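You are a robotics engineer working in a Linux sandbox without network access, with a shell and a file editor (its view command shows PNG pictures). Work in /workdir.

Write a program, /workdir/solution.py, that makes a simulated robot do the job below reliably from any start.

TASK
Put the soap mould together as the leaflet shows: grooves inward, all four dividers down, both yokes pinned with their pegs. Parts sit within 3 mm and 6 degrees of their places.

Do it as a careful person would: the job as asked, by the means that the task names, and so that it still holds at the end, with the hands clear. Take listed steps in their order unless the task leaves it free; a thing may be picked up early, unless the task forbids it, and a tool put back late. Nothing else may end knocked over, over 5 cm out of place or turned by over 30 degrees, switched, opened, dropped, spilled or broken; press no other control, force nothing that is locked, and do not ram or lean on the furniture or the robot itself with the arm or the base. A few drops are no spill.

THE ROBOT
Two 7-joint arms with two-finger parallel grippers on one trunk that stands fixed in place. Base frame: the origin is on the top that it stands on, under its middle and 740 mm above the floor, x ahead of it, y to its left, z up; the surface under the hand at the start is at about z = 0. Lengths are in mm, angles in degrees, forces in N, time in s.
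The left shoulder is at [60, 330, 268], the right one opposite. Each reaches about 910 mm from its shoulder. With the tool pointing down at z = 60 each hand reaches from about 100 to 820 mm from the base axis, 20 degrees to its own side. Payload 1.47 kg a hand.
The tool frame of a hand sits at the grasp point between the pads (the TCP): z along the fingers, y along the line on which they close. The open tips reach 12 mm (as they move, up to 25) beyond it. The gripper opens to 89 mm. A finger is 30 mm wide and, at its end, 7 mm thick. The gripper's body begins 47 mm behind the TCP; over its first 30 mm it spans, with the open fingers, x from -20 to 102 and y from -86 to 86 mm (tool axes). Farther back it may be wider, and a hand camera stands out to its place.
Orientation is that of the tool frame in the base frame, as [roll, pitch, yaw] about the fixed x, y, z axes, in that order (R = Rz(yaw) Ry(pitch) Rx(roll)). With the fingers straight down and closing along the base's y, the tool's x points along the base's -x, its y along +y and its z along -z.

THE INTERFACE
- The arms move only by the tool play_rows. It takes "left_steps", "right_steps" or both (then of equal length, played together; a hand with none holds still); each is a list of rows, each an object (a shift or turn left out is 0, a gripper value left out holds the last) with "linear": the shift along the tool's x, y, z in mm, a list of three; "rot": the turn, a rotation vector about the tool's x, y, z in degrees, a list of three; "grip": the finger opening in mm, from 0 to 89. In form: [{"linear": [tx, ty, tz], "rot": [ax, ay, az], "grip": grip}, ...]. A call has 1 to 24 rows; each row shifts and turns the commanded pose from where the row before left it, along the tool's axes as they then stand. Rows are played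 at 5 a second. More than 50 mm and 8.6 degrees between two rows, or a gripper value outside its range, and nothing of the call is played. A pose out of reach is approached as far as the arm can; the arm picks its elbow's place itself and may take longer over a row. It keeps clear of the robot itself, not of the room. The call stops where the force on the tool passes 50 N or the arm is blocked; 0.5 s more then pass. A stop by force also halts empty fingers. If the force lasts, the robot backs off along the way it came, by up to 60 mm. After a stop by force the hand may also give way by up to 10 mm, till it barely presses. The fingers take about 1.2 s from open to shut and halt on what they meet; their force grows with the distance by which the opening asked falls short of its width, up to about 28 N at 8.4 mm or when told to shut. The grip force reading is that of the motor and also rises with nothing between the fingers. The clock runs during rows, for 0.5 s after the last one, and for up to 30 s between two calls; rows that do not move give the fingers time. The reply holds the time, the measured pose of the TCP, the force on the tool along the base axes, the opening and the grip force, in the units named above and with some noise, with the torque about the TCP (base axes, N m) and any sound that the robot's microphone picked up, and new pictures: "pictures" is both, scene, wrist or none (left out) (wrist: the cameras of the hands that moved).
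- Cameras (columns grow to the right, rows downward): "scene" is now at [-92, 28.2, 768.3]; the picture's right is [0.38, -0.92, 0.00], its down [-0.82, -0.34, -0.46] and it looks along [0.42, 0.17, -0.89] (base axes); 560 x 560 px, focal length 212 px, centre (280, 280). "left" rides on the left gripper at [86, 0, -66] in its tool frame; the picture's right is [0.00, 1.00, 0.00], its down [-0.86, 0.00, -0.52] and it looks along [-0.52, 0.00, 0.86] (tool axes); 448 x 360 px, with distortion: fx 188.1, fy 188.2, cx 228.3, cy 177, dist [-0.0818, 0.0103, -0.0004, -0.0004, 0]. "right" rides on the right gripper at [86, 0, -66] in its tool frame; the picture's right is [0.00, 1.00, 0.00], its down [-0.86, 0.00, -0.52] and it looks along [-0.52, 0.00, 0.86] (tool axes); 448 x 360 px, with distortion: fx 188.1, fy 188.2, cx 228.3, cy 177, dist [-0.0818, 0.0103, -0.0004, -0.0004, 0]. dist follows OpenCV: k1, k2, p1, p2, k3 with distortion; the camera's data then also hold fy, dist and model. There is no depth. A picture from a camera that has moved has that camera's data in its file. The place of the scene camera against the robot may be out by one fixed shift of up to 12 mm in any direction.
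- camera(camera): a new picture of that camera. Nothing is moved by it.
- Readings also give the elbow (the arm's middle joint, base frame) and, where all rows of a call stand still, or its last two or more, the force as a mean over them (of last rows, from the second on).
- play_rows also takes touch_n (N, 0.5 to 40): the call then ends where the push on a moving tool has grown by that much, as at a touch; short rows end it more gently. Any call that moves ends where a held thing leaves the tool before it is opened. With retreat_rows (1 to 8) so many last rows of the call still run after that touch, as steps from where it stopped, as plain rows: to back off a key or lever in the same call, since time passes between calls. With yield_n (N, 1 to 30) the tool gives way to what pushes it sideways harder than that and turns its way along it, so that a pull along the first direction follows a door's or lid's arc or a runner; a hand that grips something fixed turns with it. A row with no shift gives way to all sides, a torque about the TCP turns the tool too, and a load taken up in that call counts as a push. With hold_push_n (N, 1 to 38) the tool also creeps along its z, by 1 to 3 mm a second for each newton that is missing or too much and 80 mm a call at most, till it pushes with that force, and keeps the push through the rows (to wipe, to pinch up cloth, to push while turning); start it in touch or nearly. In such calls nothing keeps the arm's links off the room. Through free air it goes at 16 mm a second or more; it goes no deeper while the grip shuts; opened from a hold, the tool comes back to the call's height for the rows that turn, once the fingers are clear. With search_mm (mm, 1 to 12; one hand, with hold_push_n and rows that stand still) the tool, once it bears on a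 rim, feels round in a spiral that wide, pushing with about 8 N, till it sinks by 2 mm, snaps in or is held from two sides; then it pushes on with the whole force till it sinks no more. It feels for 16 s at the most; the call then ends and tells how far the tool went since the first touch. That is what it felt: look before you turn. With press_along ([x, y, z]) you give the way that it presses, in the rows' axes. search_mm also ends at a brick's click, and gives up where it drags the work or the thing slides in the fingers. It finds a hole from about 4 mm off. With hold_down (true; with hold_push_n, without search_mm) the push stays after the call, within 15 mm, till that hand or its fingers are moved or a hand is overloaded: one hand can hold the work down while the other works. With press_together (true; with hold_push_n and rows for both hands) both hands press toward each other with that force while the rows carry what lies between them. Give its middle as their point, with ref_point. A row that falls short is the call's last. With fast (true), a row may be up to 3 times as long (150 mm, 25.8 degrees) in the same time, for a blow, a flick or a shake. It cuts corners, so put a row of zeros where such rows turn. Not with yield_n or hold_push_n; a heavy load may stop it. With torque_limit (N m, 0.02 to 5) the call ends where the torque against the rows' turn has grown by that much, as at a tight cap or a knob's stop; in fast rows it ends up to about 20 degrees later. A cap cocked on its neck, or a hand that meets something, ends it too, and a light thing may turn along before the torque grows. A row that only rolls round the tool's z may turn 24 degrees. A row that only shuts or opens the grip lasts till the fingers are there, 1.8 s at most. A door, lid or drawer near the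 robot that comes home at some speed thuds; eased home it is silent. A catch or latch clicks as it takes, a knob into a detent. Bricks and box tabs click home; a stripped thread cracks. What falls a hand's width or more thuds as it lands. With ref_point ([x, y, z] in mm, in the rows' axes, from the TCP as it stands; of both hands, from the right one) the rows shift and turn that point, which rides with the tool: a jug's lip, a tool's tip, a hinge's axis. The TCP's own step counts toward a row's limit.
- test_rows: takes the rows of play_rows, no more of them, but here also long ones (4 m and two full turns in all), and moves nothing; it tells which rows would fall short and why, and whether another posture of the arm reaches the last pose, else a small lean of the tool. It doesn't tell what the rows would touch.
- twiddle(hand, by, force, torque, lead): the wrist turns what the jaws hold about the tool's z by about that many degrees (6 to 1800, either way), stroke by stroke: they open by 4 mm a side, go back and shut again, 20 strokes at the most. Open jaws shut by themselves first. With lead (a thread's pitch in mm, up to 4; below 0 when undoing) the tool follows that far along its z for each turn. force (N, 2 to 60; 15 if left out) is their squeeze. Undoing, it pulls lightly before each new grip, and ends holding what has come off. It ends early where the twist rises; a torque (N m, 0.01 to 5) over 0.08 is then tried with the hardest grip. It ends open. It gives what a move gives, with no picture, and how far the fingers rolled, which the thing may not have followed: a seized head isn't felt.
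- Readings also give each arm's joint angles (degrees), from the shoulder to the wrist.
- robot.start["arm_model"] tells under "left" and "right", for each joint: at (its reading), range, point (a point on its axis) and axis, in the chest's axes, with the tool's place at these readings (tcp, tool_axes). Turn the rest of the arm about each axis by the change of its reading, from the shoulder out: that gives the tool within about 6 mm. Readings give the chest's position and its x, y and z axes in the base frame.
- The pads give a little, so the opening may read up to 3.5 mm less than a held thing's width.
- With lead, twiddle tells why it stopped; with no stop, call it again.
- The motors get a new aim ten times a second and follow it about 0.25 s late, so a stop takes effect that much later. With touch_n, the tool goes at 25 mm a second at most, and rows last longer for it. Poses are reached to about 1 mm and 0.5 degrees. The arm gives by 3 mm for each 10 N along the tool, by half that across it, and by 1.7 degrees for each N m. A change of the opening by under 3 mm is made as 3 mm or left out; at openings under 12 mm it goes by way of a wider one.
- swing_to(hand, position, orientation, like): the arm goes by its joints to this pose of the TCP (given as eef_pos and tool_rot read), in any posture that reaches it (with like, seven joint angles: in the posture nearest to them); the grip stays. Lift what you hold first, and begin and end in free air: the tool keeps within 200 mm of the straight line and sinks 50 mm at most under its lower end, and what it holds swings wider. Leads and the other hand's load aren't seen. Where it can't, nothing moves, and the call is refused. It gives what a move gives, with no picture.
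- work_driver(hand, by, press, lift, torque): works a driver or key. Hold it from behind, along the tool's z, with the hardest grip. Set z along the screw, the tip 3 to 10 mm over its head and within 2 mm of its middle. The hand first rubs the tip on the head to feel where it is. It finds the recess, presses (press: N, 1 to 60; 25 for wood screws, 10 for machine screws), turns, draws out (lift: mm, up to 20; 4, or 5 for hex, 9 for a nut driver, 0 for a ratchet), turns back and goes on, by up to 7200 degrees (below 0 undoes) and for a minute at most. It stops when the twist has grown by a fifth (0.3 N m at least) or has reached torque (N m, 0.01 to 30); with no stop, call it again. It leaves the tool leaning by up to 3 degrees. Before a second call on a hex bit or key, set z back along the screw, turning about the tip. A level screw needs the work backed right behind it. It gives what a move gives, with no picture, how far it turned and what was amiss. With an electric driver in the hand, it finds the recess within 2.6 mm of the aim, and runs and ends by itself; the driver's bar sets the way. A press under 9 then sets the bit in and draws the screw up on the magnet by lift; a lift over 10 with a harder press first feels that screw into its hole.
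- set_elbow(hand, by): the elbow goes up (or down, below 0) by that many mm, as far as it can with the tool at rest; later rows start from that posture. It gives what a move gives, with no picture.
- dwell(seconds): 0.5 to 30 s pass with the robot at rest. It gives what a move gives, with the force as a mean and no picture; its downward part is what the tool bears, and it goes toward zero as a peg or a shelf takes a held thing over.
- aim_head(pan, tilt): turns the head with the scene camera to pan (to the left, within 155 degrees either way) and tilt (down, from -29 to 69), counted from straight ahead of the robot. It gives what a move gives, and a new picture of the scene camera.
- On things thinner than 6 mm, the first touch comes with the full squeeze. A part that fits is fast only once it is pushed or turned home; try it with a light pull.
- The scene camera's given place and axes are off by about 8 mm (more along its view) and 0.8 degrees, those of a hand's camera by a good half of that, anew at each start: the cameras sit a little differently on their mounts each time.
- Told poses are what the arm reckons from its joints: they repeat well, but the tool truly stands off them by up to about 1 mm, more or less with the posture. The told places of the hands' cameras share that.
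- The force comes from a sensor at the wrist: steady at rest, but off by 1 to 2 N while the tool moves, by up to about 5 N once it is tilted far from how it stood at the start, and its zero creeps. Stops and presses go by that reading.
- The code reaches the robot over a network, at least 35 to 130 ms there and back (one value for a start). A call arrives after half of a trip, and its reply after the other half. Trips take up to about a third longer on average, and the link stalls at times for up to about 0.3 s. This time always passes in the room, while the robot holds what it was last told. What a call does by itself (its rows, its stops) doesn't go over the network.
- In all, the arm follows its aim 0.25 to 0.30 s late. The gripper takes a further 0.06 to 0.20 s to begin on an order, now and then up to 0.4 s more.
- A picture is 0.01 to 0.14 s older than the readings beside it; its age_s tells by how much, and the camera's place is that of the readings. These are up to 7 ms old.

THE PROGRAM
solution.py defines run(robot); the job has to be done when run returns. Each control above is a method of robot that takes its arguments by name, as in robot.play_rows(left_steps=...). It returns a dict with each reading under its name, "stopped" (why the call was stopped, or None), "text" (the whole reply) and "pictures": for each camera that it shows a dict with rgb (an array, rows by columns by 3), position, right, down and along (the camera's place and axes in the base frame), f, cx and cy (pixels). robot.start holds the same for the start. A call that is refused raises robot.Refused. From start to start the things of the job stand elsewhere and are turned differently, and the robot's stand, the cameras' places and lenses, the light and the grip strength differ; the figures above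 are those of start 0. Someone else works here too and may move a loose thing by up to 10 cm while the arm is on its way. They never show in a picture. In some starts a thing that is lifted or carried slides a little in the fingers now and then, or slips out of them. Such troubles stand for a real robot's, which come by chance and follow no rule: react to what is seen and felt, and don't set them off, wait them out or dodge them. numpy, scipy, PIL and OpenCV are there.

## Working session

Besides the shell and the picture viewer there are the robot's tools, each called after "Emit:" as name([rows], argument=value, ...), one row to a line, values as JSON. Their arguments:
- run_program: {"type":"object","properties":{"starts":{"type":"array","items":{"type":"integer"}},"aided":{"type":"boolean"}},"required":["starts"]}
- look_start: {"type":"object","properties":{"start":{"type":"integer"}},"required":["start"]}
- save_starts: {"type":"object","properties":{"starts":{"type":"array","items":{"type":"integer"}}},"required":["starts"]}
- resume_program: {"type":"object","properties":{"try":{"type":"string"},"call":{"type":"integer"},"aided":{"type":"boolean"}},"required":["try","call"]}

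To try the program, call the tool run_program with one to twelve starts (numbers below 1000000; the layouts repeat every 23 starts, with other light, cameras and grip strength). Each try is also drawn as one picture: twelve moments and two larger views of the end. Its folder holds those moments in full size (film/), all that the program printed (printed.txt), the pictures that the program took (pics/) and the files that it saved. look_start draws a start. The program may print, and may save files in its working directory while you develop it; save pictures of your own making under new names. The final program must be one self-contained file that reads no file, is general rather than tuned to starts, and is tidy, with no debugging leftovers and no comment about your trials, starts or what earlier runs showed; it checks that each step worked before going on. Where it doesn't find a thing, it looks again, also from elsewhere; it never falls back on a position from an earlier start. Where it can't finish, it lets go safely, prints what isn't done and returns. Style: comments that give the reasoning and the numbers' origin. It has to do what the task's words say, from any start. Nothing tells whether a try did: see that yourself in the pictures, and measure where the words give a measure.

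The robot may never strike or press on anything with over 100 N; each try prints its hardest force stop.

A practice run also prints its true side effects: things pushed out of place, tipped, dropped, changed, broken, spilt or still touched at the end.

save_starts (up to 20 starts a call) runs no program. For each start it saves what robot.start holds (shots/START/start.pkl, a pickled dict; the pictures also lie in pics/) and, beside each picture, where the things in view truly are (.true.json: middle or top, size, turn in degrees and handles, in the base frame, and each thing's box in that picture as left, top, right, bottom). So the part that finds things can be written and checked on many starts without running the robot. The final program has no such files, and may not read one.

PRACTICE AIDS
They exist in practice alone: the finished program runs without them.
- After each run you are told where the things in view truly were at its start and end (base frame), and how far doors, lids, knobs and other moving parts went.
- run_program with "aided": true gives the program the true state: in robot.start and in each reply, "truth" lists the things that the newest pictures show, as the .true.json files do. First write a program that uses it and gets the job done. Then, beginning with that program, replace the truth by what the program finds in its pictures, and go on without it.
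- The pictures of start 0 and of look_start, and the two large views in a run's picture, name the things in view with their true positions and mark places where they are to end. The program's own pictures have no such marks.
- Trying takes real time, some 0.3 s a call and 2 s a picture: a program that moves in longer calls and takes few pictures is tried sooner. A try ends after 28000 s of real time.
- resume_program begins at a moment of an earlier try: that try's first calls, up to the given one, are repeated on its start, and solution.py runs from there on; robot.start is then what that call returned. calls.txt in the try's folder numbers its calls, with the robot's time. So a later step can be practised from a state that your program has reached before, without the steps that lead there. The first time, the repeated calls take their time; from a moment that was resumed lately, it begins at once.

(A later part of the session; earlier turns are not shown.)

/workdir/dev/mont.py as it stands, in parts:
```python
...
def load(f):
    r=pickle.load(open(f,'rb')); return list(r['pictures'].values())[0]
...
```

```bash
cd /workdir && cat src/55_grasps.py src/60_job.py
```

```text
# ---------------------------------------------------------------- ways to hold a part
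# For each kind of part: the width that the fingers take, how far down its top they reach,
# how far from its middle they may do so, and how far above its seat it first meets the mould.
WIDTH = {SIDE: 16, END: 18, DIVIDER: 5, YOKE: 20, PEG: 18}
REACH = {SIDE: 26, END: 24, DIVIDER: 24, YOKE: 12.5, PEG: 17}
OFF_CENTRE = {SIDE: (0, -39, 39, -78, 78), END: (0, -22, 22), DIVIDER: (0,), YOKE: (0, -33, 33), PEG: (0,)}
ENTRY = {SIDE: BASE_TOP - POCKET_FLOOR, END: RIM - BASE_TOP, DIVIDER: RIM - BASE_TOP, YOKE: YOKE_LEGS, PEG: PEG_SHANK}
# The blocks by which a part can be picked up however it lies, and the axes across which.
# Pads touch a round piece only along its middle.
HANDLES = {SIDE: [(SIDE.bounds, (1, 2))], END: [(END.bounds, (0, 1, 2))],
           DIVIDER: [(DIVIDER.hull[0], (0, 1)), (box(15, 2.5, (0, 76)), (2,))],
           YOKE: [(box(50, 10, (YOKE_LEGS, 30)), (1, 2))],
           PEG: [(box(2, 9, (PEG_SHANK, 46)), (1,)), (box(2, 3.3, (0, 20)), (1,))]}


class Grasp(collections.namedtuple('Grasp', 'cost T width seats')):
    """The tool's pose in a part's frame; it `seats` the part if the fingers can stay on all the way in."""

    @property
    def opening(self):
        return min(89, round(self.width) + 18)


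def twins(shape):
    """The turns that leave a part looking the same."""
    if shape is SIDE:
        return [np.eye(4), shift(z=SIDE.size[2]) @ spin(y=180)]
    return [spin(z=a) for a in range(0, 360, 15 if shape is PEG else 180)]


@functools.cache
def seating_grasps(shape):
    """Ways to take a part from its top, across its thickness.

    Beside an arm's foot the hand has no room over the part's middle: it may then take it nearer
    an end, and lean in the part's plane.
    """
    found = []
    for twin, heading, lean, along in itertools.product(
            twins(shape), (0, 180) if shape is SIDE else (0,), (0, -15, 15, -30, 30), OFF_CENTRE[shape]):
        # The finger's lowest corner goes equally deep at any lean, and nearer the middle as it leans.
        corner = np.copysign(15, lean)
        T = (twin @ pose((along, 0, shape.size[2] - REACH[shape]), (0, 0, heading)) @ shift(-corner * (1 - abs(lean) / 45))
             @ spin(y=180 - lean) @ shift(-corner, 0, -tip_reach(WIDTH[shape])))
        camera = apply(T, (104, 0, -47))
        if box_distance(camera[None], shape.hull)[0] > 10:
            found.append(Grasp((lean / 12) ** 2 + (12 * along / shape.size[0]) ** 2 / 2, T, WIDTH[shape], True))
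    return sorted(found, key=lambda g: g.cost)


def lifting_grasps(part, others):
    """Ways to pick a part up however it lies, with the fingers as deep as the things round it allow."""
    shape, world, found = part.shape, part.world(), []
    near = [(inv(b.world()), b.shape.boxes if b is part else b.shape.hull) for b in others
            if norm(b.middle - part.middle) < (norm(b.shape.size) + norm(shape.size)) / 2 + 30]
    turns = [world]
    if shape is PEG:
        level = world @ spin(z=np.degrees(np.arctan2(world[2, 1], world[2, 0])))
        turns = [level @ spin(z=a) for a in range(0, 180, 30 if abs(world[2, 2]) > 0.9 else 180)]
    for T, (block, axis) in itertools.product(turns, [(b, k) for b, axes in HANDLES[shape] for k in axes]):
        if abs(T[2, axis]) > 0.6:
            continue
        middle, width = frame(apply(T, block.mean(0)), T[:3, axis], (0, 0, 1)), np.ptp(block[:, axis])
        half, _, top = apply(inv(middle) @ T, corners(block)).max(0)
        opening = Grasp(0, None, width, False).opening
        # What the finger tips sweep as they shut, and the rest of the hand.
        swept = [skin(box(15, (s * (width / 2 + 1.5), s * (opening / 2 + 7)), tip_reach(width) - np.array([25, 0])), 5)
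                 for s in (1, -1)]
        hand = np.concatenate([*swept, hand_skin(opening)])
        depths = np.arange(8, -0.4 * top, -0.5)[:25]
        for heading, lean, along in itertools.product(
                (0, 180), range(-45, 46, 15), {max(0, half - 15) * k for k in (0, -0.5, 0.5, -1, 1)}):
            tools = [middle @ pose((along, 0, -depth), (0, 0, heading)) @ spin(y=180 - lean) @ shift(z=-tip_reach(width))
                     for depth in depths]
            for depth, tool in zip(depths, tools):
                points = apply(tool, hand)
                if points[:, 2].min() > 1 and all(box_distance(apply(back, points), b).min() > 1 for back, b in near):
                    cost = 3 + (lean / 20) ** 2 + (8 * along / norm(shape.size)) ** 2 + (8 - depth) / 4
                    found.append(Grasp(cost, inv(world) @ tool, width, False))
                    break
    return sorted(found, key=lambda g: g.cost)


def hands_apart(giver, taker):
    """How near two hands on one part come to each other, as the one comes and the other goes."""
    gaps = []
    for a, b in ((giver, taker), (taker, giver)):
        points = np.concatenate([hand_skin(a.opening) - (0, 0, back) for back in (0, 20, 45, 70)])
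        gaps += [box_distance(apply(inv(b.T) @ a.T, points), hand_boxes(opening)).min() for opening in (b.width, b.opening)]
    return min(gaps)


def meetings(giver, taker, side):
    """Poses of a part in mid-air before the trunk, at which two hands on it come from their own sides."""
    tips, wrists = (np.array([apply(g.T, (0, 0, -back)) for g in (giver, taker)]) for back in (0, WRIST[1]))
    between = frame(tips.mean(0), side * (wrists[0] - wrists[1]), (wrists - tips).mean(0) + 5 * giver.T[:3, 0])
    for tilt, at in itertools.product((2, -25, 25, -50, 50, -85, 85, 175),
                                      ((330, 0, 280), (330, 100, 280), (330, -100, 280), (400, 0, 330))):
        yield pose(at, (0, tilt, 0)) @ inv(between)


def way_in(shape, end, face):
    """A part's way into the mould, as poses about its seat, with one lower corner leading.

    A pocket has less play than the arm has scatter. So a side's corner dips in well clear of the
    walls and is drawn against the long one and then the short one, which nudges the loose base into
    line. Block and divider enter one groove and lean on that side a little till the other end is in.
    """
    # The corner's way in from the end wall, in from the long wall and down from the rim; pitch; roll.
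    if shape is SIDE:
        stages = [(3, 1.2, -3, 3, 7), (3, 1.2, 2.5, 3, 7), (3, -1.1, 2.7, 3, 7), (3, -0.4, 7, 3, 0),
                  (-2, -0.2, 7, 3, 0), (-1.9, -0.2, 7.5, 1, 0), (-1.7, -0.2, 7.5, 0, 0)]
    elif shape in (END, DIVIDER):
        stages = [(2, 0, -4, 6, 0), (2, 0, 4, 6, 0), (-2, 0, 4.5, 6, 0), (-2, 0, 6, 0, 0), (0, 0, 9, 0, 0)]
    else:
        stages = [(0, 0, -4, 0, 0), (0, 0, 6, 0, 0)]
    corner = shape.bounds[1] * (end, face, 0)
    return [pose(corner + (-end * x, -face * y, ENTRY[shape] - depth)) @ spin(y=end * pitch)
            @ spin(x=-face * roll) @ shift(*-corner) for x, y, depth, pitch, roll in stages]


def apart(shape, A, B):
    """How far a part's ends lie apart between two poses of it."""
    points = corners(shape.bounds)
    return norm(apply(A, points) - apply(B, points)).max()


# ---------------------------------------------------------------- handling the parts
SAGGING = (0.15, 0.3, 4, 0.3, 0.1, 0.3)         # if a held part gives way at all, it mostly just sinks
JUST_SEEN = (0.6, 0.6, 0.1, 0.03, 0.03, 0.2)    # the arm's slack between two pictures
HELD_OUT = (4, 4, 4, 0.5, 0.5, 0.5)             # a part in the other hand
# The play that each kind of part has at its place on the base.
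IN_MOULD = {SIDE: (0.4, 0.4, 0.1, 0.3, 0.05, 0.15), END: (0.6, 0.8, 0.2, 0.2, 0.5, 0.8),
            DIVIDER: (0.6, 0.8, 0.2, 0.2, 0.5, 0.8), YOKE: (1, 0.6, 0.2, 0.2, 0.3, 0.8),
            PEG: (1, 1, 0.3, 1, 1, 0.1)}
# The leaflet's steps, each with its places on the base.
STEPS = {SIDE: [pose((0, POCKET_Y, POCKET_FLOOR)), pose((0, -POCKET_Y, POCKET_FLOOR), (0, 0, 180))],
         END: [pose((x, 0, BASE_TOP), (0, 0, 90)) for x in END_X],
         DIVIDER: [pose((x, 0, BASE_TOP), (0, 0, 90)) for x in DIVIDER_X],
         YOKE: [pose((x, 0, RIM - YOKE_LEGS), (0, 0, 90)) for x in END_X],
         PEG: [pose((x, 0, RIM - YOKE_LEGS), (0, 0, 90)) for x in END_X]}


class Handling(Bench):
    """The things that can be done with a part. Each checks its own outcome, and raises Trouble if that is bad."""

    def __init__(self, robot):
        super().__init__(robot)
        self.base = Body(BASE, shift(-999), ON_TABLE)
        self.just_found = None

    def loose(self, shape):
        return [b for b in self.bodies if b.shape is shape and b.root is not self.base]

    def mounted(self, shape):
        return [b for b in self.bodies if b.shape is shape and b.root is self.base]

    def vacant(self, shape):
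        return [p for p in STEPS.get(shape, ()) if all(norm(b.T[:2, 3] - p[:2, 3]) > 15 for b in self.mounted(shape))]

    def seat(self, shape, place):
        """A place on the base, corrected for where the parts under it truly sit."""
        if shape is SIDE:
            return place
        top = lambda body, x=0: apply(body.T, (x, 0, body.shape.size[2]))[:2]
        hole = lambda kind: min(map(top, self.mounted(kind)), key=lambda xy: norm(xy - place[:2, 3]))
        a, b = (top(side, place[0, 3] * np.sign(side.T[0, 0])) for side in self.mounted(SIDE))
        middle, skew = (a + b) / 2, np.degrees(np.arctan((a[0] - b[0]) / (b[1] - a[1])))
        if shape is YOKE:
            middle[0], skew = hole(END)[0], 0
        elif shape is PEG:
            middle, skew = (hole(END) + hole(YOKE)) / 2, 0
        return pose((*middle, place[2, 3]), (0, 0, 90 + skew))

    def check(self, arm, body):
        """Fit a body anew in a picture from where the hand is, and make sure that it has not been moved."""
        view, was = arm.look(), body.T
        chart = Chart([view], self.room, body.middle[:2], 130 + body.shape.size[0] / 2)
        match = search(chart, body, self.resting, [was], [spin(z=-yaw_of(was)) @ shift(*-was[:2, 3]) @ was])
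        if body.shape is PEG:
            # It looks the same at any turn, so it keeps the one that the plan was made for.
            body.put(body.T @ spin(z=yaw_of(inv(body.T) @ was)), ON_TABLE)
        log('check', body.shape.name, match, offset(body.T, was))  #DBG
        # Just where it was seen before, a weaker match will do.
        if match < (MATCH if apart(body.shape, body.T, was) > 5 else 0.33):
            body.put(was, ON_TABLE)
            body.lost = True
            raise Trouble(f'the {body.shape.name} does not show where it was')
        if apart(body.shape, body.T, was) > 14 or turn_hole_up([view], body):
            raise Trouble(f'the {body.shape.name} does not stand as it did')
        fit([view], family(body, self.resting), self.resting, (2, 2))
        log('  ', keep(view, trace(view, family(body, self.resting), self.resting, 2)))  #DBG
        return view

    def shut_on(self, arm, part, grasp, goal):
        """Shut the fingers. Returns whether they hold something of the right width."""
        arm.grip(0)
        log('grip', arm.opening, arm.force, offset(arm.pose, goal))  #DBG
        if not -3.6 < arm.opening - grasp.width < 2:
            arm.grip(grasp.opening)
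            return False
        # The pads draw the part into their plane; within that it stays as the hand found it.
        x, _, z, _, pitch, _ = offset(inv(arm.pose) @ goal, np.eye(4))
        in_hand = pose((x, 0, z), (0, pitch, 0)) @ inv(grasp.T)
        # A side is the same either way up; its top is what faces the hand.
        part.put(np.eye(4), SAGGING, min((in_hand @ twin for twin in twins(part.shape)), key=lambda T: round(T[2, 2], 3)))
        arm.load, arm.grasp, arm.misses = part, grasp, 0
        return True

    def take(self, arm, part, grasp, later):
        self.travel(arm, above(part.world() @ grasp.T, HOVER), [part.world() @ grasp.T, *later])
        arm.grip(grasp.opening)
        goal = self.check(arm, part.root).as_told(part.world() @ grasp.T)
        arm.move(above(goal, HOVER - 25))
        if grasp.seats:
            stopped = arm.move(goal, 5, touch_n=5)
        else:
            # A part that lies flat leaves the tips little to spare, so they feel for what it lies on,
            # and then rise by as much as they will come forward in shutting.
            forward = tip_reach(grasp.width) - tip_reach(grasp.opening)
            stopped = arm.move(above(goal, 6), 5, touch_n=4)
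            if not stopped:
                touched = arm.move(above(goal, -forward - 3), 1, touch_n=3)
                log('feel', touched and touched[:20], offset(arm.pose, goal), forward)  #DBG
                arm.move(above(arm.aim, forward + 0.4) if touched else above(goal, -1))
                stopped = arm.pose[2, 3] > goal[2, 3] + 3.5
        if stopped or not self.shut_on(arm, part, grasp, goal):
            log('take', part.shape.name, stopped, offset(arm.pose, goal))  #DBG
            arm.move(above(arm.aim, HOVER), 15)
            part.root.lost = True
            raise Trouble(f'the fingers did not get hold of the {part.shape.name}')
        # Slowly at first: a divider has to come out of its slot without taking the holder along.
        stopped = arm.lift(24, 4) or arm.lift(HOVER - 24, 15)
        if stopped:
            self.let_go(arm).lost = True
            raise Trouble(f'lifting the {part.shape.name} was stopped: {stopped}')

    def let_go(self, arm):
        part = arm.unload()
        arm.grip(min(89, arm.grasp.width + 12))
        arm.move(above(arm.aim, 50), 10)
        return part

    def put_down(self, arm, T):
        """Set the held part on the table, to take it anew."""
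        part = arm.load
        goal = T @ inv(part.in_hand)
        self.travel(arm, shift(z=HOVER) @ goal, [goal])
        # It may have sunk in the fingers, so the table is felt for.
        arm.move(shift(z=12) @ goal, 5, touch_n=5) or arm.move(shift(z=-8) @ goal, 1, touch_n=4)
        log('put', offset(arm.pose, goal), arm.force)  #DBG
        if arm.pose[2, 3] > goal[2, 3] + 18:
            arm.lift(HOVER, 15)
            raise Trouble(f'something is in the way of the {part.shape.name}')
        self.let_go(arm).put(T, ON_TABLE)

    def hand_over(self, giver, grasp, T):
        """Hold the part out at T, and have the other hand take it by its top."""
        part, taker = giver.load, self.other(giver)
        self.travel(giver, T @ inv(part.in_hand))
        shown = Body(part.shape, giver.pose @ part.in_hand, HELD_OUT)
        ready = shown.T @ grasp.T @ shift(z=-2 * HOVER)
        way = self.route(taker, ready, giver.joints)
        if not way:
            raise Trouble(f'the {taker.name} arm has no free way to the other hand')
        taker.go(way, ready)
        taker.grip(grasp.opening)
        stopped = taker.move(shown.T @ grasp.T @ shift(z=-HOVER), 5, touch_n=5)
        view = taker.look()
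        scenery = [shown, Body(Shape('hand', None, hand_boxes(giver.opening)), giver.pose, HELD_OUT)]
        match = track([view], shown, [shown], scenery, [shown.T, sweep([view], shown, [shown], scenery)])
        log('over', match, offset(shown.T, shown.expected), stopped, keep(view, trace(view, [shown], scenery, 2)))  #DBG
        goal = view.as_told(shown.T @ grasp.T)
        if turn_hole_up([view], shown):
            part.put(np.eye(4), SAGGING, inv(giver.pose) @ shown.T)
            stopped = 'its hole is at the other side'
        stopped = stopped or (match < 0.3 and 'it does not show as it should')
        stopped = stopped or taker.move(goal @ shift(z=-50), 10) or taker.move(goal, 4, touch_n=5)
        if stopped or not self.shut_on(taker, part, grasp, goal):
            giver.misses += 1
            taker.move(ready, 10)
            raise Trouble(f'the {part.shape.name} was not handed over: {stopped or "the fingers missed it"}')
        giver.load = None
        giver.grip(giver.grasp.opening)
        giver.back(40, 5) or giver.back(100, 20)
        log('  handed', taker.force, taker.opening)  #DBG

    def sight(self, arm, sigma):
        """Fit both the held part and the mould in one picture, so that the camera's errors cancel."""
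        part, view, base = arm.load, arm.look(), self.base
        mould, scenery = family(base, self.resting), self.resting + [part]
        # A part can sink in the fingers but not rise; taken from the other hand, it may be 2 mm off either way.
        starts = [part.T] + [shift(z=-sunk) for sunk in range(0, 13, 2)]
        match = track([view], part, [part], scenery, starts, lambda T: T[2, 3] < 2.5)
        log('  regard', match, offset(part.T, part.expected))  #DBG
        base.put(base.T, sigma)
        match = track([view], base, mould, scenery, [base.T] + [sweep([view], base, mould, scenery)] * (sigma is ON_TABLE))
        log('  base', match, offset(base.T, base.expected)[[0, 1, 5]])  #DBG
        # The mould shows well in the first, higher look; less will do if it has just been seen from all sides.
        if sigma is ON_TABLE and match < (MATCH if self.just_found is base else SURE):
            base.put(base.expected, ON_TABLE)
            base.lost = True
            raise Trouble('the mould does not show where it was')
        fit([view], mould + [part], scenery, (2, 2))
        log('  ', keep(view, trace(view, mould + [part], scenery, 2)))  #DBG
        return view

    def insert(self, arm, place, twin):
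        part = arm.load
        shape, entry = part.shape, ENTRY[part.shape]

        def over(height, T=np.eye(4)):
            return shift(z=height) @ self.base.T @ self.seat(shape, place) @ T @ twin @ inv(part.in_hand)

        # From higher up the whole base shows, which a side held right over it hides.
        self.travel(arm, over(100), [over(0)])
        view = self.sight(arm, ON_TABLE)
        stopped = arm.move(view.as_told(over(entry + 12)), 5, touch_n=8)
        if not stopped:
            view = self.sight(arm, JUST_SEEN)
            # The end nearer the fingers leads, or the other after a miss; the part leans to where the hand has room.
            along, ways = (twin @ inv(part.in_hand))[0, 3], []
            for end, face in itertools.product((1, -1), repeat=2):
                way = [view.as_told(over(0, T)) for T in way_in(shape, end, face)]
                cost = 100 * (end * along < -10) + ((end * twin[0, 0] > 0) == arm.misses)
                ways.append((cost + min(50, self.strain(arm, way[1], arm.grasp.width, rise=5)), way))
            stopped = self.feel_in(arm, min(ways, key=lambda w: w[0])[1], view.as_told(over(0))[2, 3])
        if stopped:
            arm.misses += 1
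            arm.lift(max(5, over(entry + 15)[2, 3] - arm.aim[2, 3]), 3)
            raise Trouble(f'the {shape.name} did not go down')
        self.let_go(arm).put(self.seat(shape, place), IN_MOULD[shape], self.base)
        self.inspect([arm.look()], [part])

    @staticmethod
    def feel_in(arm, way, seated):
        """Take a part along its way in and down to the tool height `seated`. Returns whether it got stuck."""
        shape = arm.load.shape
        height = lambda: arm.pose[2, 3] - seated
        down = lambda to: shift(z=seated + to - arm.aim[2, 3]) @ arm.aim
        arm.move(way[0], 3)
        T = way[0]; log('  stage -', arm.force @ (T @ arm.load.in_hand)[:3, :3], arm.torque @ (T @ arm.load.in_hand)[:3, :3], (offset(arm.pose, T).reshape(2, 3) @ (T @ arm.load.in_hand)[:3, :3]).ravel(), 'pitch', offset(way[0] @ arm.load.in_hand, way[-1] @ arm.load.in_hand)[3:] @ (T @ arm.load.in_hand)[:3, :3])  #DBG
        for k, T in enumerate(way[1:]):
            stopped = arm.move(T, 1, turn=1, touch_n=10 if shape is SIDE else 5)
            if stopped or shape is SIDE: log('  in' if stopped else '  stage', k, arm.force @ (T @ arm.load.in_hand)[:3, :3], arm.torque @ (T @ arm.load.in_hand)[:3, :3], (offset(arm.pose, T).reshape(2, 3) @ (T @ arm.load.in_hand)[:3, :3]).ravel())  #DBG
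            # Leaning on a wall is part of the way in, but being held up by 2.5 mm is a corner on the rim.
            if stopped and arm.pose[2, 3] > T[2, 3] + 2.5:
                return True
        stopped = ENTRY[shape] > 20 and arm.move(down(4), 3, touch_n=8)
        stopped or arm.move(down(-4), 1, touch_n=5)
        log('  down', stopped and stopped[:20], arm.force, height())  #DBG
        if 2.5 < height() < ENTRY[shape] - 6:
            arm.move(down(-4), 1, touch_n=14)
            log('  push', arm.force, height())  #DBG
        # What stands a little high even then has sunk in the fingers; the picture afterwards tells.
        return height() > min(ENTRY[shape] / 3, 10)

    def inspect(self, views, parts):
        """Fit the mould in the views, and give up for lost each of these parts that does not show in its place."""
        base, mould = self.base, family(self.base, self.resting)
        base.put(base.T, ON_TABLE)
        track(views, base, mould, self.resting, [base.T, sweep(views, base, mould, self.resting)])
        traces = fit(views, mould, self.resting, (3, 2, 2))
        log('  ', keep(views[0], [e for e in traces if e.view is views[0]]))  #DBG
        base.lost = agreement(traces) < MATCH
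        for part in () if base.lost else parts:
            match = agreement([e for e in traces if e.body is part], unseen=0.5)
            log('  placed', part.shape.name, match, part.T[:3, 3], offset(part.T, part.expected)[3:])  #DBG
            if match < 0.4:
                part.put(part.world(), ON_TABLE)
                part.lost = True
```

```bash
cd /workdir && cat src/65_plan.py src/70_debug.py; cat dev/build.sh dev/resume.sh dev/x_one.py dev/lg.sh dev/sm.sh
```

```text
# ---------------------------------------------------------------- the job
# What to do next: its cost with all that has to follow, the arm, the tool pose that it turns on, and the deed.
Step = collections.namedtuple('Step', 'cost arm goal do')
NO_STEP = Step(np.inf, None, None, None)
# What the detours cost, in units of strain: standing a part up anew, passing it to the other hand,
# and merely laying it where there is more room.
STAND, PASS, LAY = 20, 30, 60


def cheaper(*steps):
    return min(steps, key=lambda step: step.cost)


class Job(Handling):
    def survey(self):
        """Find the table's extent and every part, and calibrate the hand cameras on them."""
        views = self.first_views()
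        self.room = Room(views)
        self.choose_berths()
        for arm in self.arms:
            # Look out toward the table's end on this side, and back from near the arm's foot.
            end = self.room.high[1] if arm.side > 0 else self.room.low[1]
            for xy in ((330, arm.side * 170), (250, arm.side * max(abs(end) - 220, 380))):
                views += self.look_at(xy, views)
        self.room = Room(views)
        holder = Body(HOLDER, shift(-999), ON_TABLE)
        dividers = [Body(DIVIDER, pose((x, 0, HOLDER_FLOOR), (0, 0, 90)), IN_HOLDER, holder) for x in HOLDER_X]
        # The big things come first: they calibrate the cameras, and hide look-alikes of the small ones.
        for things in ([self.base, holder], [Body(s, shift(-999), ON_TABLE) for s in (SIDE, SIDE, YOKE, YOKE)],
                       [Body(s, shift(-999), ON_TABLE) for s in (END, END, PEG, PEG)]):
            for body in things:
                self.bodies += family(body, dividers)
                if not self.find(body, views):
                    raise Trouble(f'the {body.shape.name} is not to be found')
            fit(views, self.bodies, reaches=(3, 2, 2), calibrate=True)
        self.room = Room(views, self.bodies)
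        self.choose_berths()
        log('room', self.room.low, self.room.high, [a.camera.error for a in self.arms])  #DBG

    def recover(self, body):
        """Look for a lost thing from all sides."""
        shape, near, views = body.shape, body.middle[:2], []
        for _ in range(4):
            views += self.look_at(near, views, CLOSE_HEIGHT)
        # A part may also be in its place, or stuck at any height in it.
        places = [p for p in self.vacant(shape) if norm((self.base.T @ p)[:2, 3] - near) < 30]
        guesses = [body.T] + [shift(z=z) @ self.base.T @ p for p in places for z in np.arange(0, ENTRY[shape], 3)]
        if not self.find(body, views, guesses, near):
            raise Trouble(f'the {shape.name} is not to be found')
        self.just_found = body
        for place, twin in itertools.product(places, twins(shape)):
            if body.parent is None and apart(shape, self.base.T @ place @ twin, body.T) < 3.5:
                body.put(place, IN_MOULD[shape], self.base)

    def insertion(self, arm, shape, grasp):
        best = NO_STEP
        for place, twin in itertools.product(self.vacant(shape), twins(shape)) if grasp.seats else ():
            goal = self.base.T @ place @ twin @ grasp.T
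            if goal[2, 2] < 0:
                cost = self.strain(arm, goal, grasp.opening, rise=ENTRY[shape] + 30)
                best = cheaper(best, Step(cost, arm, goal, functools.partial(self.insert, arm, place, twin)))
        return best

    def passing(self, giver, part, held):
        """The best way to hand a part to the other arm, which then has to be able to put it in."""
        taker, best, options = self.other(giver), NO_STEP, []
        for grasp in seating_grasps(part.shape):
            cost = grasp.cost + self.insertion(taker, part.shape, grasp).cost if grasp.cost < 10 else np.inf
            gap = hands_apart(held, grasp) if cost < np.inf else 0
            if gap > 5:
                options.append((cost + 15 * np.exp(-gap / 8), grasp))
        for first, grasp in sorted(options, key=lambda o: o[0])[:4]:
            for T in meetings(held, grasp, giver.side):
                bulk = apply(T, skin(part.shape.bounds))
                if best.cost < first + 2 or self.room.distance(bulk).min() < 10 or bulk[:, 2].min() < 135:
                    continue
                cost = first + self.strain(giver, T @ held.T, held.opening, part, 0) / 2
                for back in (0, 2 * HOVER):
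                    if cost < best.cost:
                        cost += self.strain(taker, T @ grasp.T @ shift(z=-back), grasp.opening, part, 0) / 4
                if cost < best.cost:
                    (a, r), (b, s) = (arm.limbs(arm.posture(T @ g.T)) for arm, g in ((giver, held), (taker, grasp)))
                    if (cdist(a, b) - r[:, None] - s).min() > 30:
                        best = Step(cost, giver, T @ held.T, functools.partial(self.hand_over, giver, grasp, T))
        return best

    def setting(self, arm, part, held, rests, then):
        """The best place to set a part down in one of these rests; `then` gives the cost of going on from there."""
        options, best = [], NO_STEP
        spots = lattice((170, -440), (460, 441), 40).reshape(-1, 2)
        for rest, yaw in itertools.product(rests, range(0, 360, 30)):
            T = spin(z=yaw) @ rest
            T = shift(*-apply(T, part.shape.bounds.mean(0))[:2]) @ T
            # The hand has to come from above, leaning by 50 degrees at most.
            if (T @ held.T)[2, 2] < -0.64:
                outline = np.unique(np.round(apply(T, skin(part.shape.bounds, 35))[:, :2]), axis=0)
                space = self.space((spots[:, None] + outline).reshape(-1, 2), part).reshape(len(spots), -1).min(1)
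                cost = 15 * np.exp(-space / 25) + ((norm(spots - arm.shoulder[:2]) - 380) / 130) ** 2 + np.abs(spots[:, 1]) / 150
                options += [(c, shift(*xy) @ T) for c, xy, s in zip(cost, spots, space) if s > 15]
        for cost, T in sorted(options, key=lambda o: o[0])[:120]:
            if cost + 3 < best.cost:
                cost += self.strain(arm, T @ held.T, held.opening, part)
            if cost + 3 < best.cost:
                best = cheaper(best, Step(cost + then(T), arm, T @ held.T, functools.partial(self.put_down, arm, T)))
        return best

    def onward(self, arm, part, held, limit):
        """The best thing to do with a part that is held like this; detours dearer than the limit are left out."""
        shape = part.shape

        def taken_anew(T):
            return min((g.cost + self.strain(a, T @ g.T, g.opening, part) + self.insertion(a, shape, g).cost
                        for g in [g for g in seating_grasps(shape) if (T @ g.T)[2, 2] < 0][:6] for a in self.arms))

        standing = [twin for twin in twins(shape) if shape is SIDE] or [np.eye(4)]
        lying = [rest @ twin for rest in shape.rests for twin in standing]
        # A divider or a peg would hardly stay up by itself.
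        detours = ((STAND + 25 * (shape in (DIVIDER, PEG)), lambda: self.setting(arm, part, held, standing, taken_anew)),
                   (PASS + 20 * arm.misses * (arm.load is part), lambda: self.passing(arm, part, held)),
                   (LAY, lambda: self.setting(arm, part, held, lying, lambda T: 0)))
        best = self.insertion(arm, shape, held)
        for price, detour in sorted(detours, key=lambda d: d[0]):
            if price + 3 < min(limit, best.cost):
                step = detour()
                best = cheaper(best, step._replace(cost=step.cost + price))
        return best

    def pick(self, parts, grasps, limit):
        """The best choice of part, arm and grasp, counting all that has to follow."""
        best = NO_STEP._replace(cost=limit)
        options = [(grasp, part, arm) for part in parts for grasp in grasps(part) for arm in self.arms]
        for grasp, part, arm in sorted(options, key=lambda o: o[0].cost):
            goal, cost = part.world() @ grasp.T, grasp.cost
            if cost < best.cost and goal[2, 2] < -0.6 and abs(goal[2, 1]) < 0.6:
                cost += self.strain(arm, goal, grasp.opening, part)
                then = self.onward(arm, part, grasp, best.cost - cost) if cost < best.cost else NO_STEP
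                best = cheaper(best, Step(cost + then.cost, arm, goal, functools.partial(self.take, arm, part, grasp, [then.goal])))
        return best

    def plan(self, shape):
        self.strains.clear()
        for arm in self.arms:
            if arm.load:
                # After two misses the part is not held as reckoned, and is better taken anew.
                held = arm.grasp._replace(T=inv(arm.load.in_hand), seats=arm.grasp.seats and arm.misses < 2)
                return self.onward(arm, arm.load, held, np.inf)
        parts = self.loose(shape)
        # A part that has fallen may lie on the others, so it goes first.
        fallen = [part for part in parts if abs(part.world()[2, 2]) < 0.95]
        seating = lambda part: seating_grasps(shape)
        any_way = lambda part: seating(part) + lifting_grasps(part, self.resting)
        for group, grasps, limit in ((fallen, any_way, LAY), (parts, seating, STAND), (parts, any_way, np.inf)):
            step = self.pick(group, grasps, limit)
            if step.do:
                break
        return step

    def assemble(self):
        """Go on, one deed at a time, from however things stand. With no mishap it takes 25 of them."""
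        for _ in range(90):
            save(self)  #DBG
            lost = [b for b in self.bodies if b.lost]
            due = [shape for shape in STEPS if self.vacant(shape)]
            if lost:
                self.recover(lost[0])
            elif due:
                clock = time.time()  #DBG
                step = self.plan(due[0])
                log('plan', due[0].name, float(step.cost), step.do and (step.arm.name, step.do.func.__name__, step.goal[:3, 3], step.goal[:3, 2], yaw_of(step.goal)), '%.0fs' % (time.time() - clock))  #DBG
                if not step.do:
                    raise Trouble(f'no arm can get at the {due[0].name}')
                try:
                    step.do()
                except Trouble as trouble:
                    print(f'Trying again: {trouble}.')
                    log('TROUBLE', trouble)  #DBG
                    step.arm.grudges.append(step.goal)
                self.just_found = None
            else:
                views = []
                for x in END_X:
                    views += self.look_at(apply(self.base.T, (x / 2, 0, 0))[:2], views, CLOSE_HEIGHT)
                # The yokes hide the end blocks, but could not be pinned without them.
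                self.inspect(views, [b for shape in STEPS if shape is not END for b in self.mounted(shape)])
                if not any(b.lost for b in self.bodies):
                    return
        raise Trouble('too many tries have failed')

    def give_up(self):
        """Put down what is held, where there is room or else right where it is, and take the hands away."""
        self.strains.clear()
        for arm in self.arms:
            with contextlib.suppress(Trouble):
                if arm.load:
                    held = arm.grasp._replace(T=inv(arm.load.in_hand))
                    rests = [rest @ twin for rest in arm.load.shape.rests for twin in twins(arm.load.shape)[:2]]
                    step = self.setting(arm, arm.load, held, rests, lambda T: 0)
                    step.do and step.do()
            with contextlib.suppress(Trouble):
                if arm.load:
                    arm.lift(-arm.aim[2, 3], 5, touch_n=4)
                    self.let_go(arm)
            arm.lift(max(0, CARRY_HEIGHT - arm.aim[2, 3]))


def run(robot):
    job = Job(robot)
    try:
        restore(job) or (  #DBG
        job.survey()
        )  #DBG
        job.assemble()
        print('The mould is put together.')
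    except (Trouble, robot.Refused) as trouble:
        log('GIVE UP', trouble)  #DBG
        job.give_up()
        missing = [f'{len(job.vacant(shape))} x {shape.name}' for shape in STEPS if job.vacant(shape)]
        print(f'Not finished: {trouble}. Not in place: {", ".join(missing) or "nothing that could be seen"}.')
    finally:  #DBG
        dump()  #DBG


import pickle, time  #DBG
np.set_printoptions(precision=2, suppress=True, linewidth=200)  #DBG
KEPT = []  #DBG
def log(*a):  #DBG
    open('log.txt', 'a').write(' '.join('%.2f' % x if isinstance(x, float) else str(x) for x in a) + '\n')  #DBG
def keep(view, traces):  #DBG
    im = cv2.resize((255 * (view.rgb / 255.) ** .7).astype(np.uint8), None, fx=2, fy=2, interpolation=cv2.INTER_CUBIC)  #DBG
    for e in traces:  #DBG
        r, q = e.residual()  #DBG
        for p, sp, rr, w in zip(view.pixels(q), e.span, r, e.weight):  #DBG
            c = (0, 200, 255) if w < .1 else (0, 255, 0) if abs(rr) < .7 else (255, 0, 0)  #DBG
            a, b = (((p + k * sp + .5) * 2 - .5) * 16 for k in (-.12, .12))  #DBG
            cv2.line(im, tuple(a.astype(int).tolist()), tuple(b.astype(int).tolist()), c, 1, cv2.LINE_AA, 4)  #DBG
    KEPT.append(0)  #DBG
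    cv2.imwrite('k%03d.jpg' % len(KEPT), im[:, :, ::-1]); return 'k%03d' % len(KEPT)  #DBG
LOOKS = []  #DBG
_look = Arm.look  #DBG
def look(self):  #DBG
    r = self.robot.camera(camera=self.name); p = r['pictures'][self.name]  #DBG
    LOOKS.append((p, self.name, self.opening, self.camera.error.copy(), self.camera.table_hue.copy(), r.get('truth'), self.readings['time']))  #DBG
    return View(p, self.camera, self.name, self.opening)  #DBG
Arm.look = look  #DBG
def dump():  #DBG
    pickle.dump(LOOKS, open('looks.pkl', 'wb'))  #DBG
RESUME = None  #DBG
def _ids(job):  #DBG
    d = {k: v for k, v in globals().items() if isinstance(v, (Shape, type))}  #DBG
    d.update(robot=job.arms[0].robot, ON_TABLE=ON_TABLE)  #DBG
    return d  #DBG
def save(job):  #DBG
    ids = {id(v): k for k, v in _ids(job).items()}  #DBG
    t = job.arms[0].readings['time']  #DBG
    for k in ('pictures', 'truth'): job.arms[0].readings.pop(k, None)  #DBG
    with open('s%06.1f.pkl' % t, 'wb') as f:  #DBG
        p = pickle.Pickler(f); p.persistent_id = lambda o: ids.get(id(o)); p.dump(job.__dict__)  #DBG
    log('@%.1f' % t)  #DBG
def restore(job):  #DBG
    if not RESUME: return False  #DBG
    start = dict(job.arms[0].readings)  #DBG
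    p = pickle.Unpickler(open(RESUME, 'rb')); p.persistent_load = _ids(job).get; job.__dict__.update(p.load())  #DBG
    job.arms[0].readings.update(start)  #DBG
    return True  #DBG
#!/bin/bash
cd /workdir; cat src/*.py "$@" > solution.py; python dev/lint.py
#!/bin/bash
# resume.sh run time : build a solution that resumes at a saved state; prints the call number
cd /workdir; cat src/*.py > solution.py
f=$(printf "/workdir/runs/%s/s%06.1f.pkl" $1 $2); echo "RESUME = '$f'" >> solution.py
[ -n "$3" ] && cat $3 >> solution.py
awk -v t=$2 '$2+0<=t+0.25{c=$0} END{print c}' runs/$1/calls.txt; ls $f
python dev/lint.py
def run(robot):
    job = Job(robot); restore(job)
    try:
        for _ in range(NSTEP):
            due = [shape for shape in STEPS if job.vacant(shape)]
            step = job.plan(due[0]); log('plan', step.arm.name, step.do.func.__name__)
            step.do()
    except Trouble as t:
        log('TROUBLE', t)
    dump()
NSTEP = 1
#!/bin/bash
# compact log
sed -e 's/array(//g; s/np.float64(//g; s/stopped in row/row/; s/  */ /g; s/\[ /[/g' /workdir/runs/$1/log.txt
#!/bin/bash
# summary of troubles in runs: sm.sh 023
for d in /workdir/runs/$1_start*; do echo "== $(basename $d) $(tail -1 $d/calls.txt | cut -d' ' -f1-3)"; sed -e 's/array(//g; s/np.float64(//g; s/  */ /g; s/\[ /[/g' $d/log.txt | awk '/^room/{r=1} /^@/{t=$1} /TROUBLE|GIVE|REFUSED|NOWAY|^ in |^ push|^over|^feel|^put|^take/{print t,$0;next} r&&/^find/{print t,$0}' | cut -c1-${2:-130}; done
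```

```bash
cd /workdir && cat dev/t_seat.py dev/t_9.py dev/t_find.py dev/lay.py dev/env.py dev/plan2.py dev/x_drop.py | head -220; python - <<'E'
import pickle
s=pickle.load(open('shots/3/start.pkl','rb'))
for k,v in s.items():
    if k not in('pictures','text','arm_model','truth'): print(k,v)
p=s['pictures']['left']; print({k:v for k,v in p.items() if k!='rgb'})
E
```

```text
exec(open("t_find.py").read().split("def one")[0])
import re,copy
def stance(j,views,part):
    shape,seat=part.shape,part.expected
    sig=part.sigma; half=shape.bounds[1,0]
    mould=family(j.base,j.resting)
    out=[]
    part.put(seat,(0.7,0.5,3,0.3,np.degrees(3/half) if shape is not PEG else 1,0.3),j.base)
    E=ENTRY[shape]
    hs=[(0,0)]+([(0,E),(E,0),(E,E)] if shape is SIDE else [(h,h) for h in np.arange(4,13,4)])
    for a,b in hs:
        part.T=part.expected=seat@pose((0,0,(a+b)/2),(0,np.degrees((a-b)/2/half),0))
        tr=fit(views,[part],j.resting,(3,2),only=part)
        m=leverage(tr,part)[2]@np.concatenate([hits(e) for e in tr]) if tr else 0
        ends=apply(inv(seat)@part.T,[(-half,0,0),(half,0,0)])[:,2]
        out.append((m,ends))
    return out
def one(run):
    V=views_of(run);txt=open('../runs/%s/log.txt'%run).read().split('\n@')[1:];lines=[]
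    for a,b in zip(txt,txt[1:]):
        if ' placed' not in a or "'insert'" not in a: continue
        t0,t=float(a.split()[0]),float(b.split()[0]);j=state('../runs/%s/s%06.1f.pkl'%(run,t));j0=state('../runs/%s/s%06.1f.pkl'%(run,t0))
        part=j.bodies[[k for k,x in enumerate(j0.bodies) if x.held][0]]
        if part.parent is None: continue
        v=[x for x in V if x.time<=t+.05][-1]
        tr=min((x for x in v.truth if SH.get(x['name']) is part.shape),key=lambda x:norm(x['centre']-part.middle))
        o=stance(j,[v],part);k=int(np.argmax([m-0.04*(i>0) for i,(m,e) in enumerate(o)]))
        lines.append('%s %6.1f %-12s true dz %4.1f tilt %d | seated %.2f %s | best %d %.2f %s'%(run[4:],t,part.shape.name,tr['centre'][2]-part.shape.size[2]/2-part.expected[2,3]*0-STEPS[part.shape][0][2,3],tr['tilt'],*o[0],k,*o[k]))
    return '\n'.join(lines)
if __name__=='__main__':
  from multiprocessing import Pool
  cv2.setNumThreads(0)
  print('\n'.join(Pool(2).map(one,sys.argv[1:],1)))
exec(open("env.py").read())
def views_of(run):
    L=pickle.load(open('../runs/%s/looks.pkl'%run,'rb'));cams={h:Camera() for h in('left','right')};V=[];tr={}
    for p,h,o,err,hue,t,tm in L:
        cams[h].error=err;cams[h].table_hue=hue;V.append(View(p,cams[h],h,o));V[-1].time=tm;V[-1].truth=t
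    return V
if __name__=='__main__':
    V=views_of('018_start9');print(len(V))
    ims=[]
    b=Body(SIDE,pose((236,-435,0),(0,0,-88)),ON_TABLE)
    for v in V:
        uv,ok=v.shows(apply(b.T,corners(SIDE.bounds)))
        if ok.sum()>5 and len(ims)<8:
            ims.append(bright(v.rgb));ims.append((np.dstack([v.colours[k] for k in('ochre','green','table')])*255).astype(np.uint8))
    mont(ims,4,'a.png')
exec(open("t_9.py").read().split("if __name__")[0])
class J: pass
def state(f):
    ids={k:v for k,v in globals().items() if isinstance(v,(Shape,type))};ids.update(robot=None,ON_TABLE=ON_TABLE)
    p=pickle.Unpickler(open(f,'rb'));p.persistent_load=ids.get;j=Job.__new__(Job);j.__dict__.update(p.load());return j
def one(a):
    run,f=a;j=state(f);V=views_of(run);shape,was,n,k=j.dropped;V=V[n-k:n]
    b=Body(shape,was,ON_TABLE);B=j.bodies+[b];t=time.time();ch=Chart(V,j.room,was[:2,3],260)
    m=search(ch,b,B,[],True);fl=turn_hole_up(V,b);T=b.T;t1=time.time()-t;t=time.time();out=[]
    c=apply(T,shape.bounds.mean(0));tr=min((x for x in V[0].truth+V[1].truth if SH.get(x['name']) is shape),key=lambda x:norm(x['centre']-c))
    im=draw(V[0],trace(V[0],[b],B,2),2)
    for P in tumbles(V,shape,j.bodies,was[:2,3],60):
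        b.put(P,FALLEN);mm=settle(V,b,B);out.append('%.2f/%.0f'%(mm,norm(apply(b.T,shape.bounds.mean(0))-tr['centre'])))
    print(run[4:],shape.name,'%.2f'%m,c-tr['centre'],'up',T[2,:3],tr['tilt'],fl,'%.0fs'%t1,'| part.',*out,'%.0fs'%(time.time()-t),flush=True)
    uv=np.clip(V[0].project(c)*2,150,(746,570)).astype(int)
    return im[uv[1]-150:uv[1]+150,uv[0]-150:uv[0]+150]
if __name__=='__main__':
  from multiprocessing import Pool
  cv2.setNumThreads(0)
  mont(Pool(2).map(one,[(r,f) for r in sys.argv[1:] for f in sorted(glob.glob('../runs/%s/s*.pkl'%r))],1),6,'a.png')
import json,pickle,sys,cv2,numpy as np
def things(s):
    seen={}
    for c in ['scene','left','right']:
        for t in json.load(open(f'/workdir/shots/{s}/pics/000_{c}.true.json'))['things']:
            seen[(t['name'],tuple(t['centre']))]=t
    return list(seen.values())
if __name__=='__main__':
  col={'mould base':(0,0,200),'grooved side':(0,140,255),'end block':(0,160,0),'blue yoke':(255,0,0),'locking peg':(200,0,200),'divider':(0,0,0),'divider holder':(120,120,120),'leaflet':(0,200,200),'soap pot':(200,200,0)}
  ims=[]
  for s in range(24):
    im=np.full((300,520,3),255,np.uint8)
    P=lambda x,y:(int(260-y*.29),int(250-x*.29))
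    for t in things(s):
        a=np.radians(t['yaw']);R=np.array([[np.cos(a),-np.sin(a)],[np.sin(a),np.cos(a)]])
        pts=[P(*(R@np.array([i*t['size'][0]/2,j*t['size'][1]/2])+t['centre'][:2])) for i,j in((1,1),(1,-1),(-1,-1),(-1,1))]
        cv2.polylines(im,[np.array(pts)],True,col[t['name']],1)
        if t['name'] in('grooved side','mould base'):
            cv2.line(im,P(*t['centre'][:2]),P(*(R@np.array([0,40])+t['centre'][:2])),col[t['name']],1)
    for y in(330,-330): cv2.circle(im,P(60,y),18,(0,0,0),1)
    cv2.circle(im,P(0,0),4,(0,0,0),1)
    cv2.putText(im,str(s),(5,20),0,.7,(0,0,0),2)
    cv2.rectangle(im,(0,0),(519,299),(0,0,0))
    ims.append(im)
  for k in range(2):
    cv2.imwrite(f'/workdir/dev/lay{k}.png',np.vstack([np.hstack(ims[k*12+i*3:k*12+i*3+3]) for i in range(4)]))
import glob,pickle,time,sys,os
for f in sorted(glob.glob('/workdir/src/*.py')): exec(compile(open(f).read(),f,'exec'))
from mont import bright,mont,load
np.set_printoptions(precision=2,suppress=True,linewidth=160)
SH={'mould base':BASE,'grooved side':SIDE,'end block':END,'blue yoke':YOKE,'divider':DIVIDER,'divider holder':HOLDER,'locking peg':PEG}
def true_bodies(truth):
    B=[]
    for t in truth:
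        if t['name'] in SH and not t['tilt']:
            y=t['yaw']+(90 if t['name'] in('end block','blue yoke','divider') else 0)
            B.append(Body(SH[t['name']],pose(t['centre'][:2]+[t['foot_top_z'][0]],(0,0,y)),(.5,.5,.05,.02,.02,.5)))
    return B
def draw(view,traces,s=3):
    im=cv2.resize(bright(view.rgb),None,fx=s,fy=s,interpolation=cv2.INTER_CUBIC)
    for e in traces:
        if e.view is not view: continue
        r,q=e.residual();uv=view.pixels(q)
        for p,sp,rr,w in zip(uv,e.span,r,e.weight):
            c=(0,255,0) if abs(rr)<.7 else (255,0,0)
            if w<.1:c=(0,200,255)
            a=((p-sp*.15+.5)*s-.5)*16;b=((p+sp*.15+.5)*s-.5)*16
            cv2.line(im,tuple(a.astype(int).tolist()),tuple(b.astype(int).tolist()),c,1,cv2.LINE_AA,4)
    return im
def survey_of(d):
    log,tr=pickle.load(open(d+'/survey.pkl','rb'))
    cams={h:Camera() for h in('left','right')}
    return [View(p,cams[c],c) for c,p in log if c!='scene'],tr,cams
exec(open("plan.py").read().split("if __name__")[0])
def topple(j,part,rng):
    sh=part.shape;at=part.middle[:2];yaw=yaw_of(part.world())
    for k in range(300):
        rest=sh.rests[rng.integers(1,len(sh.rests)) if rng.random()<.3 else 1]
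        if sh is SIDE: rest=sh.rests[rng.integers(1,3)]
        T=spin(z=yaw+rng.normal(0,15+k/5)+180*rng.integers(2)+(rng.uniform(0,360) if sh is PEG else 0))@rest
        T=shift(*(at+rng.normal(0,30+k/4,2)-apply(T,sh.bounds.mean(0))[:2]))@T
        pts=apply(T,skin(sh.bounds,8))
        if all(box_distance(apply(inv(b.world()),pts),b.shape.hull).min()>2 for b in j.bodies if b is not part) and j.room.space_at(pts[:,:2]).min()>-15 and min(norm(pts[:,:2]-a.shoulder[:2]).min() for a in j.arms)>65:
            part.put(T,ON_TABLE);return
def one(d):
    s,j=setup(d);rng=np.random.default_rng(s+int(sys.argv[1]));t=time.time();out=[]
    for sh in STEPS:
        if not j.loose(sh): continue
        P=j.loose(sh);topple(j,P[rng.integers(len(P))],rng);simulate(j,out,[sh]);out.append('|')
    print(s,' '.join(out),'%.0fs'%(time.time()-t),flush=True)
if __name__=='__main__': Pool(2).map(one,DIRS,1)
def run(robot):
  try:
    j=Job(robot);j.survey();rng=np.random.default_rng(int(j.base.T[0,3]))
    for k,shape in enumerate((DIVIDER,DIVIDER,END,YOKE,PEG,SIDE)):
        opts=[(c+j.strain(a,p.world()@g,WIDTH[shape]+SPARE,p),i,p,a,g) for i,(p,a) in enumerate(itertools.product(j.loose(shape),j.arms)) for c,g in grasps(p)[:2]]
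        _,_,part,arm,g=min(opts,key=lambda o:o[:2])
        try: j.take(arm,part,g,part.world()@g)
        except Trouble as t: log('TROUBLE',t);arm.load=None;continue
        if k==0:
            spots=[(x,y) for x in range(150,450,20) for y in range(-250,250,20)]
            xy=max(spots,key=lambda s:min(box_distance(apply(inv(b.world()),[(*s,10)]),b.shape.hull)[0] for b in j.resting))
            j.travel(arm,upright((*xy,130),180))
        if k==1: arm.move(arm.aim@shift(rng.uniform(-6,6),rng.uniform(-12,12),0)@spin(z=rng.uniform(-8,8)))
        arm.move(arm.aim@spin(x=rng.choice([-1,1])*(rng.uniform(3,8) if k==1 else 25)))
        was=arm.aim@part.in_hand
        arm.grip(50);arm.load=None;arm.note(robot.dwell(seconds=1));j.bodies.remove(part)
        views=[]
        for _ in range(4): views+=j.look_at(was[:2,3],views,240)
        log('DROP',shape.name,len(LOOKS),was[:3,3]);j.dropped=(shape,was,len(LOOKS),len(views));save(j)
  finally: dump()
stopped None
time 0.0
left_eef_pos [508.5, 383.1, 244.2]
left_tool_rot [-179.9, 0.0, -180.0]
left_ft_force [0.0, 0.0, 0.0]
left_wrist_torque [0.0, 0.0, 0.0]
left_gripper_width 88.8
left_finger_force 0.0
left_joint angles [-92.8, -24.1, 76.4, 117.5, 25.0, 70.3, 153.5]
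left_elbow [115.8, 223.9, 541.1]
right_eef_pos [387.7, -56.2, 327.4]
right_tool_rot [180.0, 0.0, 179.9]
right_ft_force [0.0, 0.0, 0.0]
right_wrist_torque [0.0, 0.0, 0.0]
right_gripper_width 88.8
right_finger_force 0.0
right_joint angles [35.4, -10.2, 4.0, 111.5, 0.8, 78.7, -140.7]
right_elbow [57.0, -327.1, 565.9]
chest position [0.1, -0.1, 268.0]
chest axes [[1.0, -0.0002, 0.0], [0.0002, 1.0, 0.0], [0.0, 0.0, 1.0]]
head pan, tilt [16.9, 63.5]
{'position': array([422.8, 383.5, 310.9]), 'right': array([-5.e-04,  1.e+00, -0.e+00]), 'down': array([8.558e-01, 5.000e-04, 5.173e-01]), 'along': array([ 5.173e-01,  2.000e-04, -8.558e-01]), 'f': 188.1, 'cx': 228.3, 'cy': 177.0, 'fy': 188.2, 'dist': array([-0.0818,  0.0103, -0.0004, -0.0004,  0.    ]), 'model': 'radial', 'age_s': 0.038}
```

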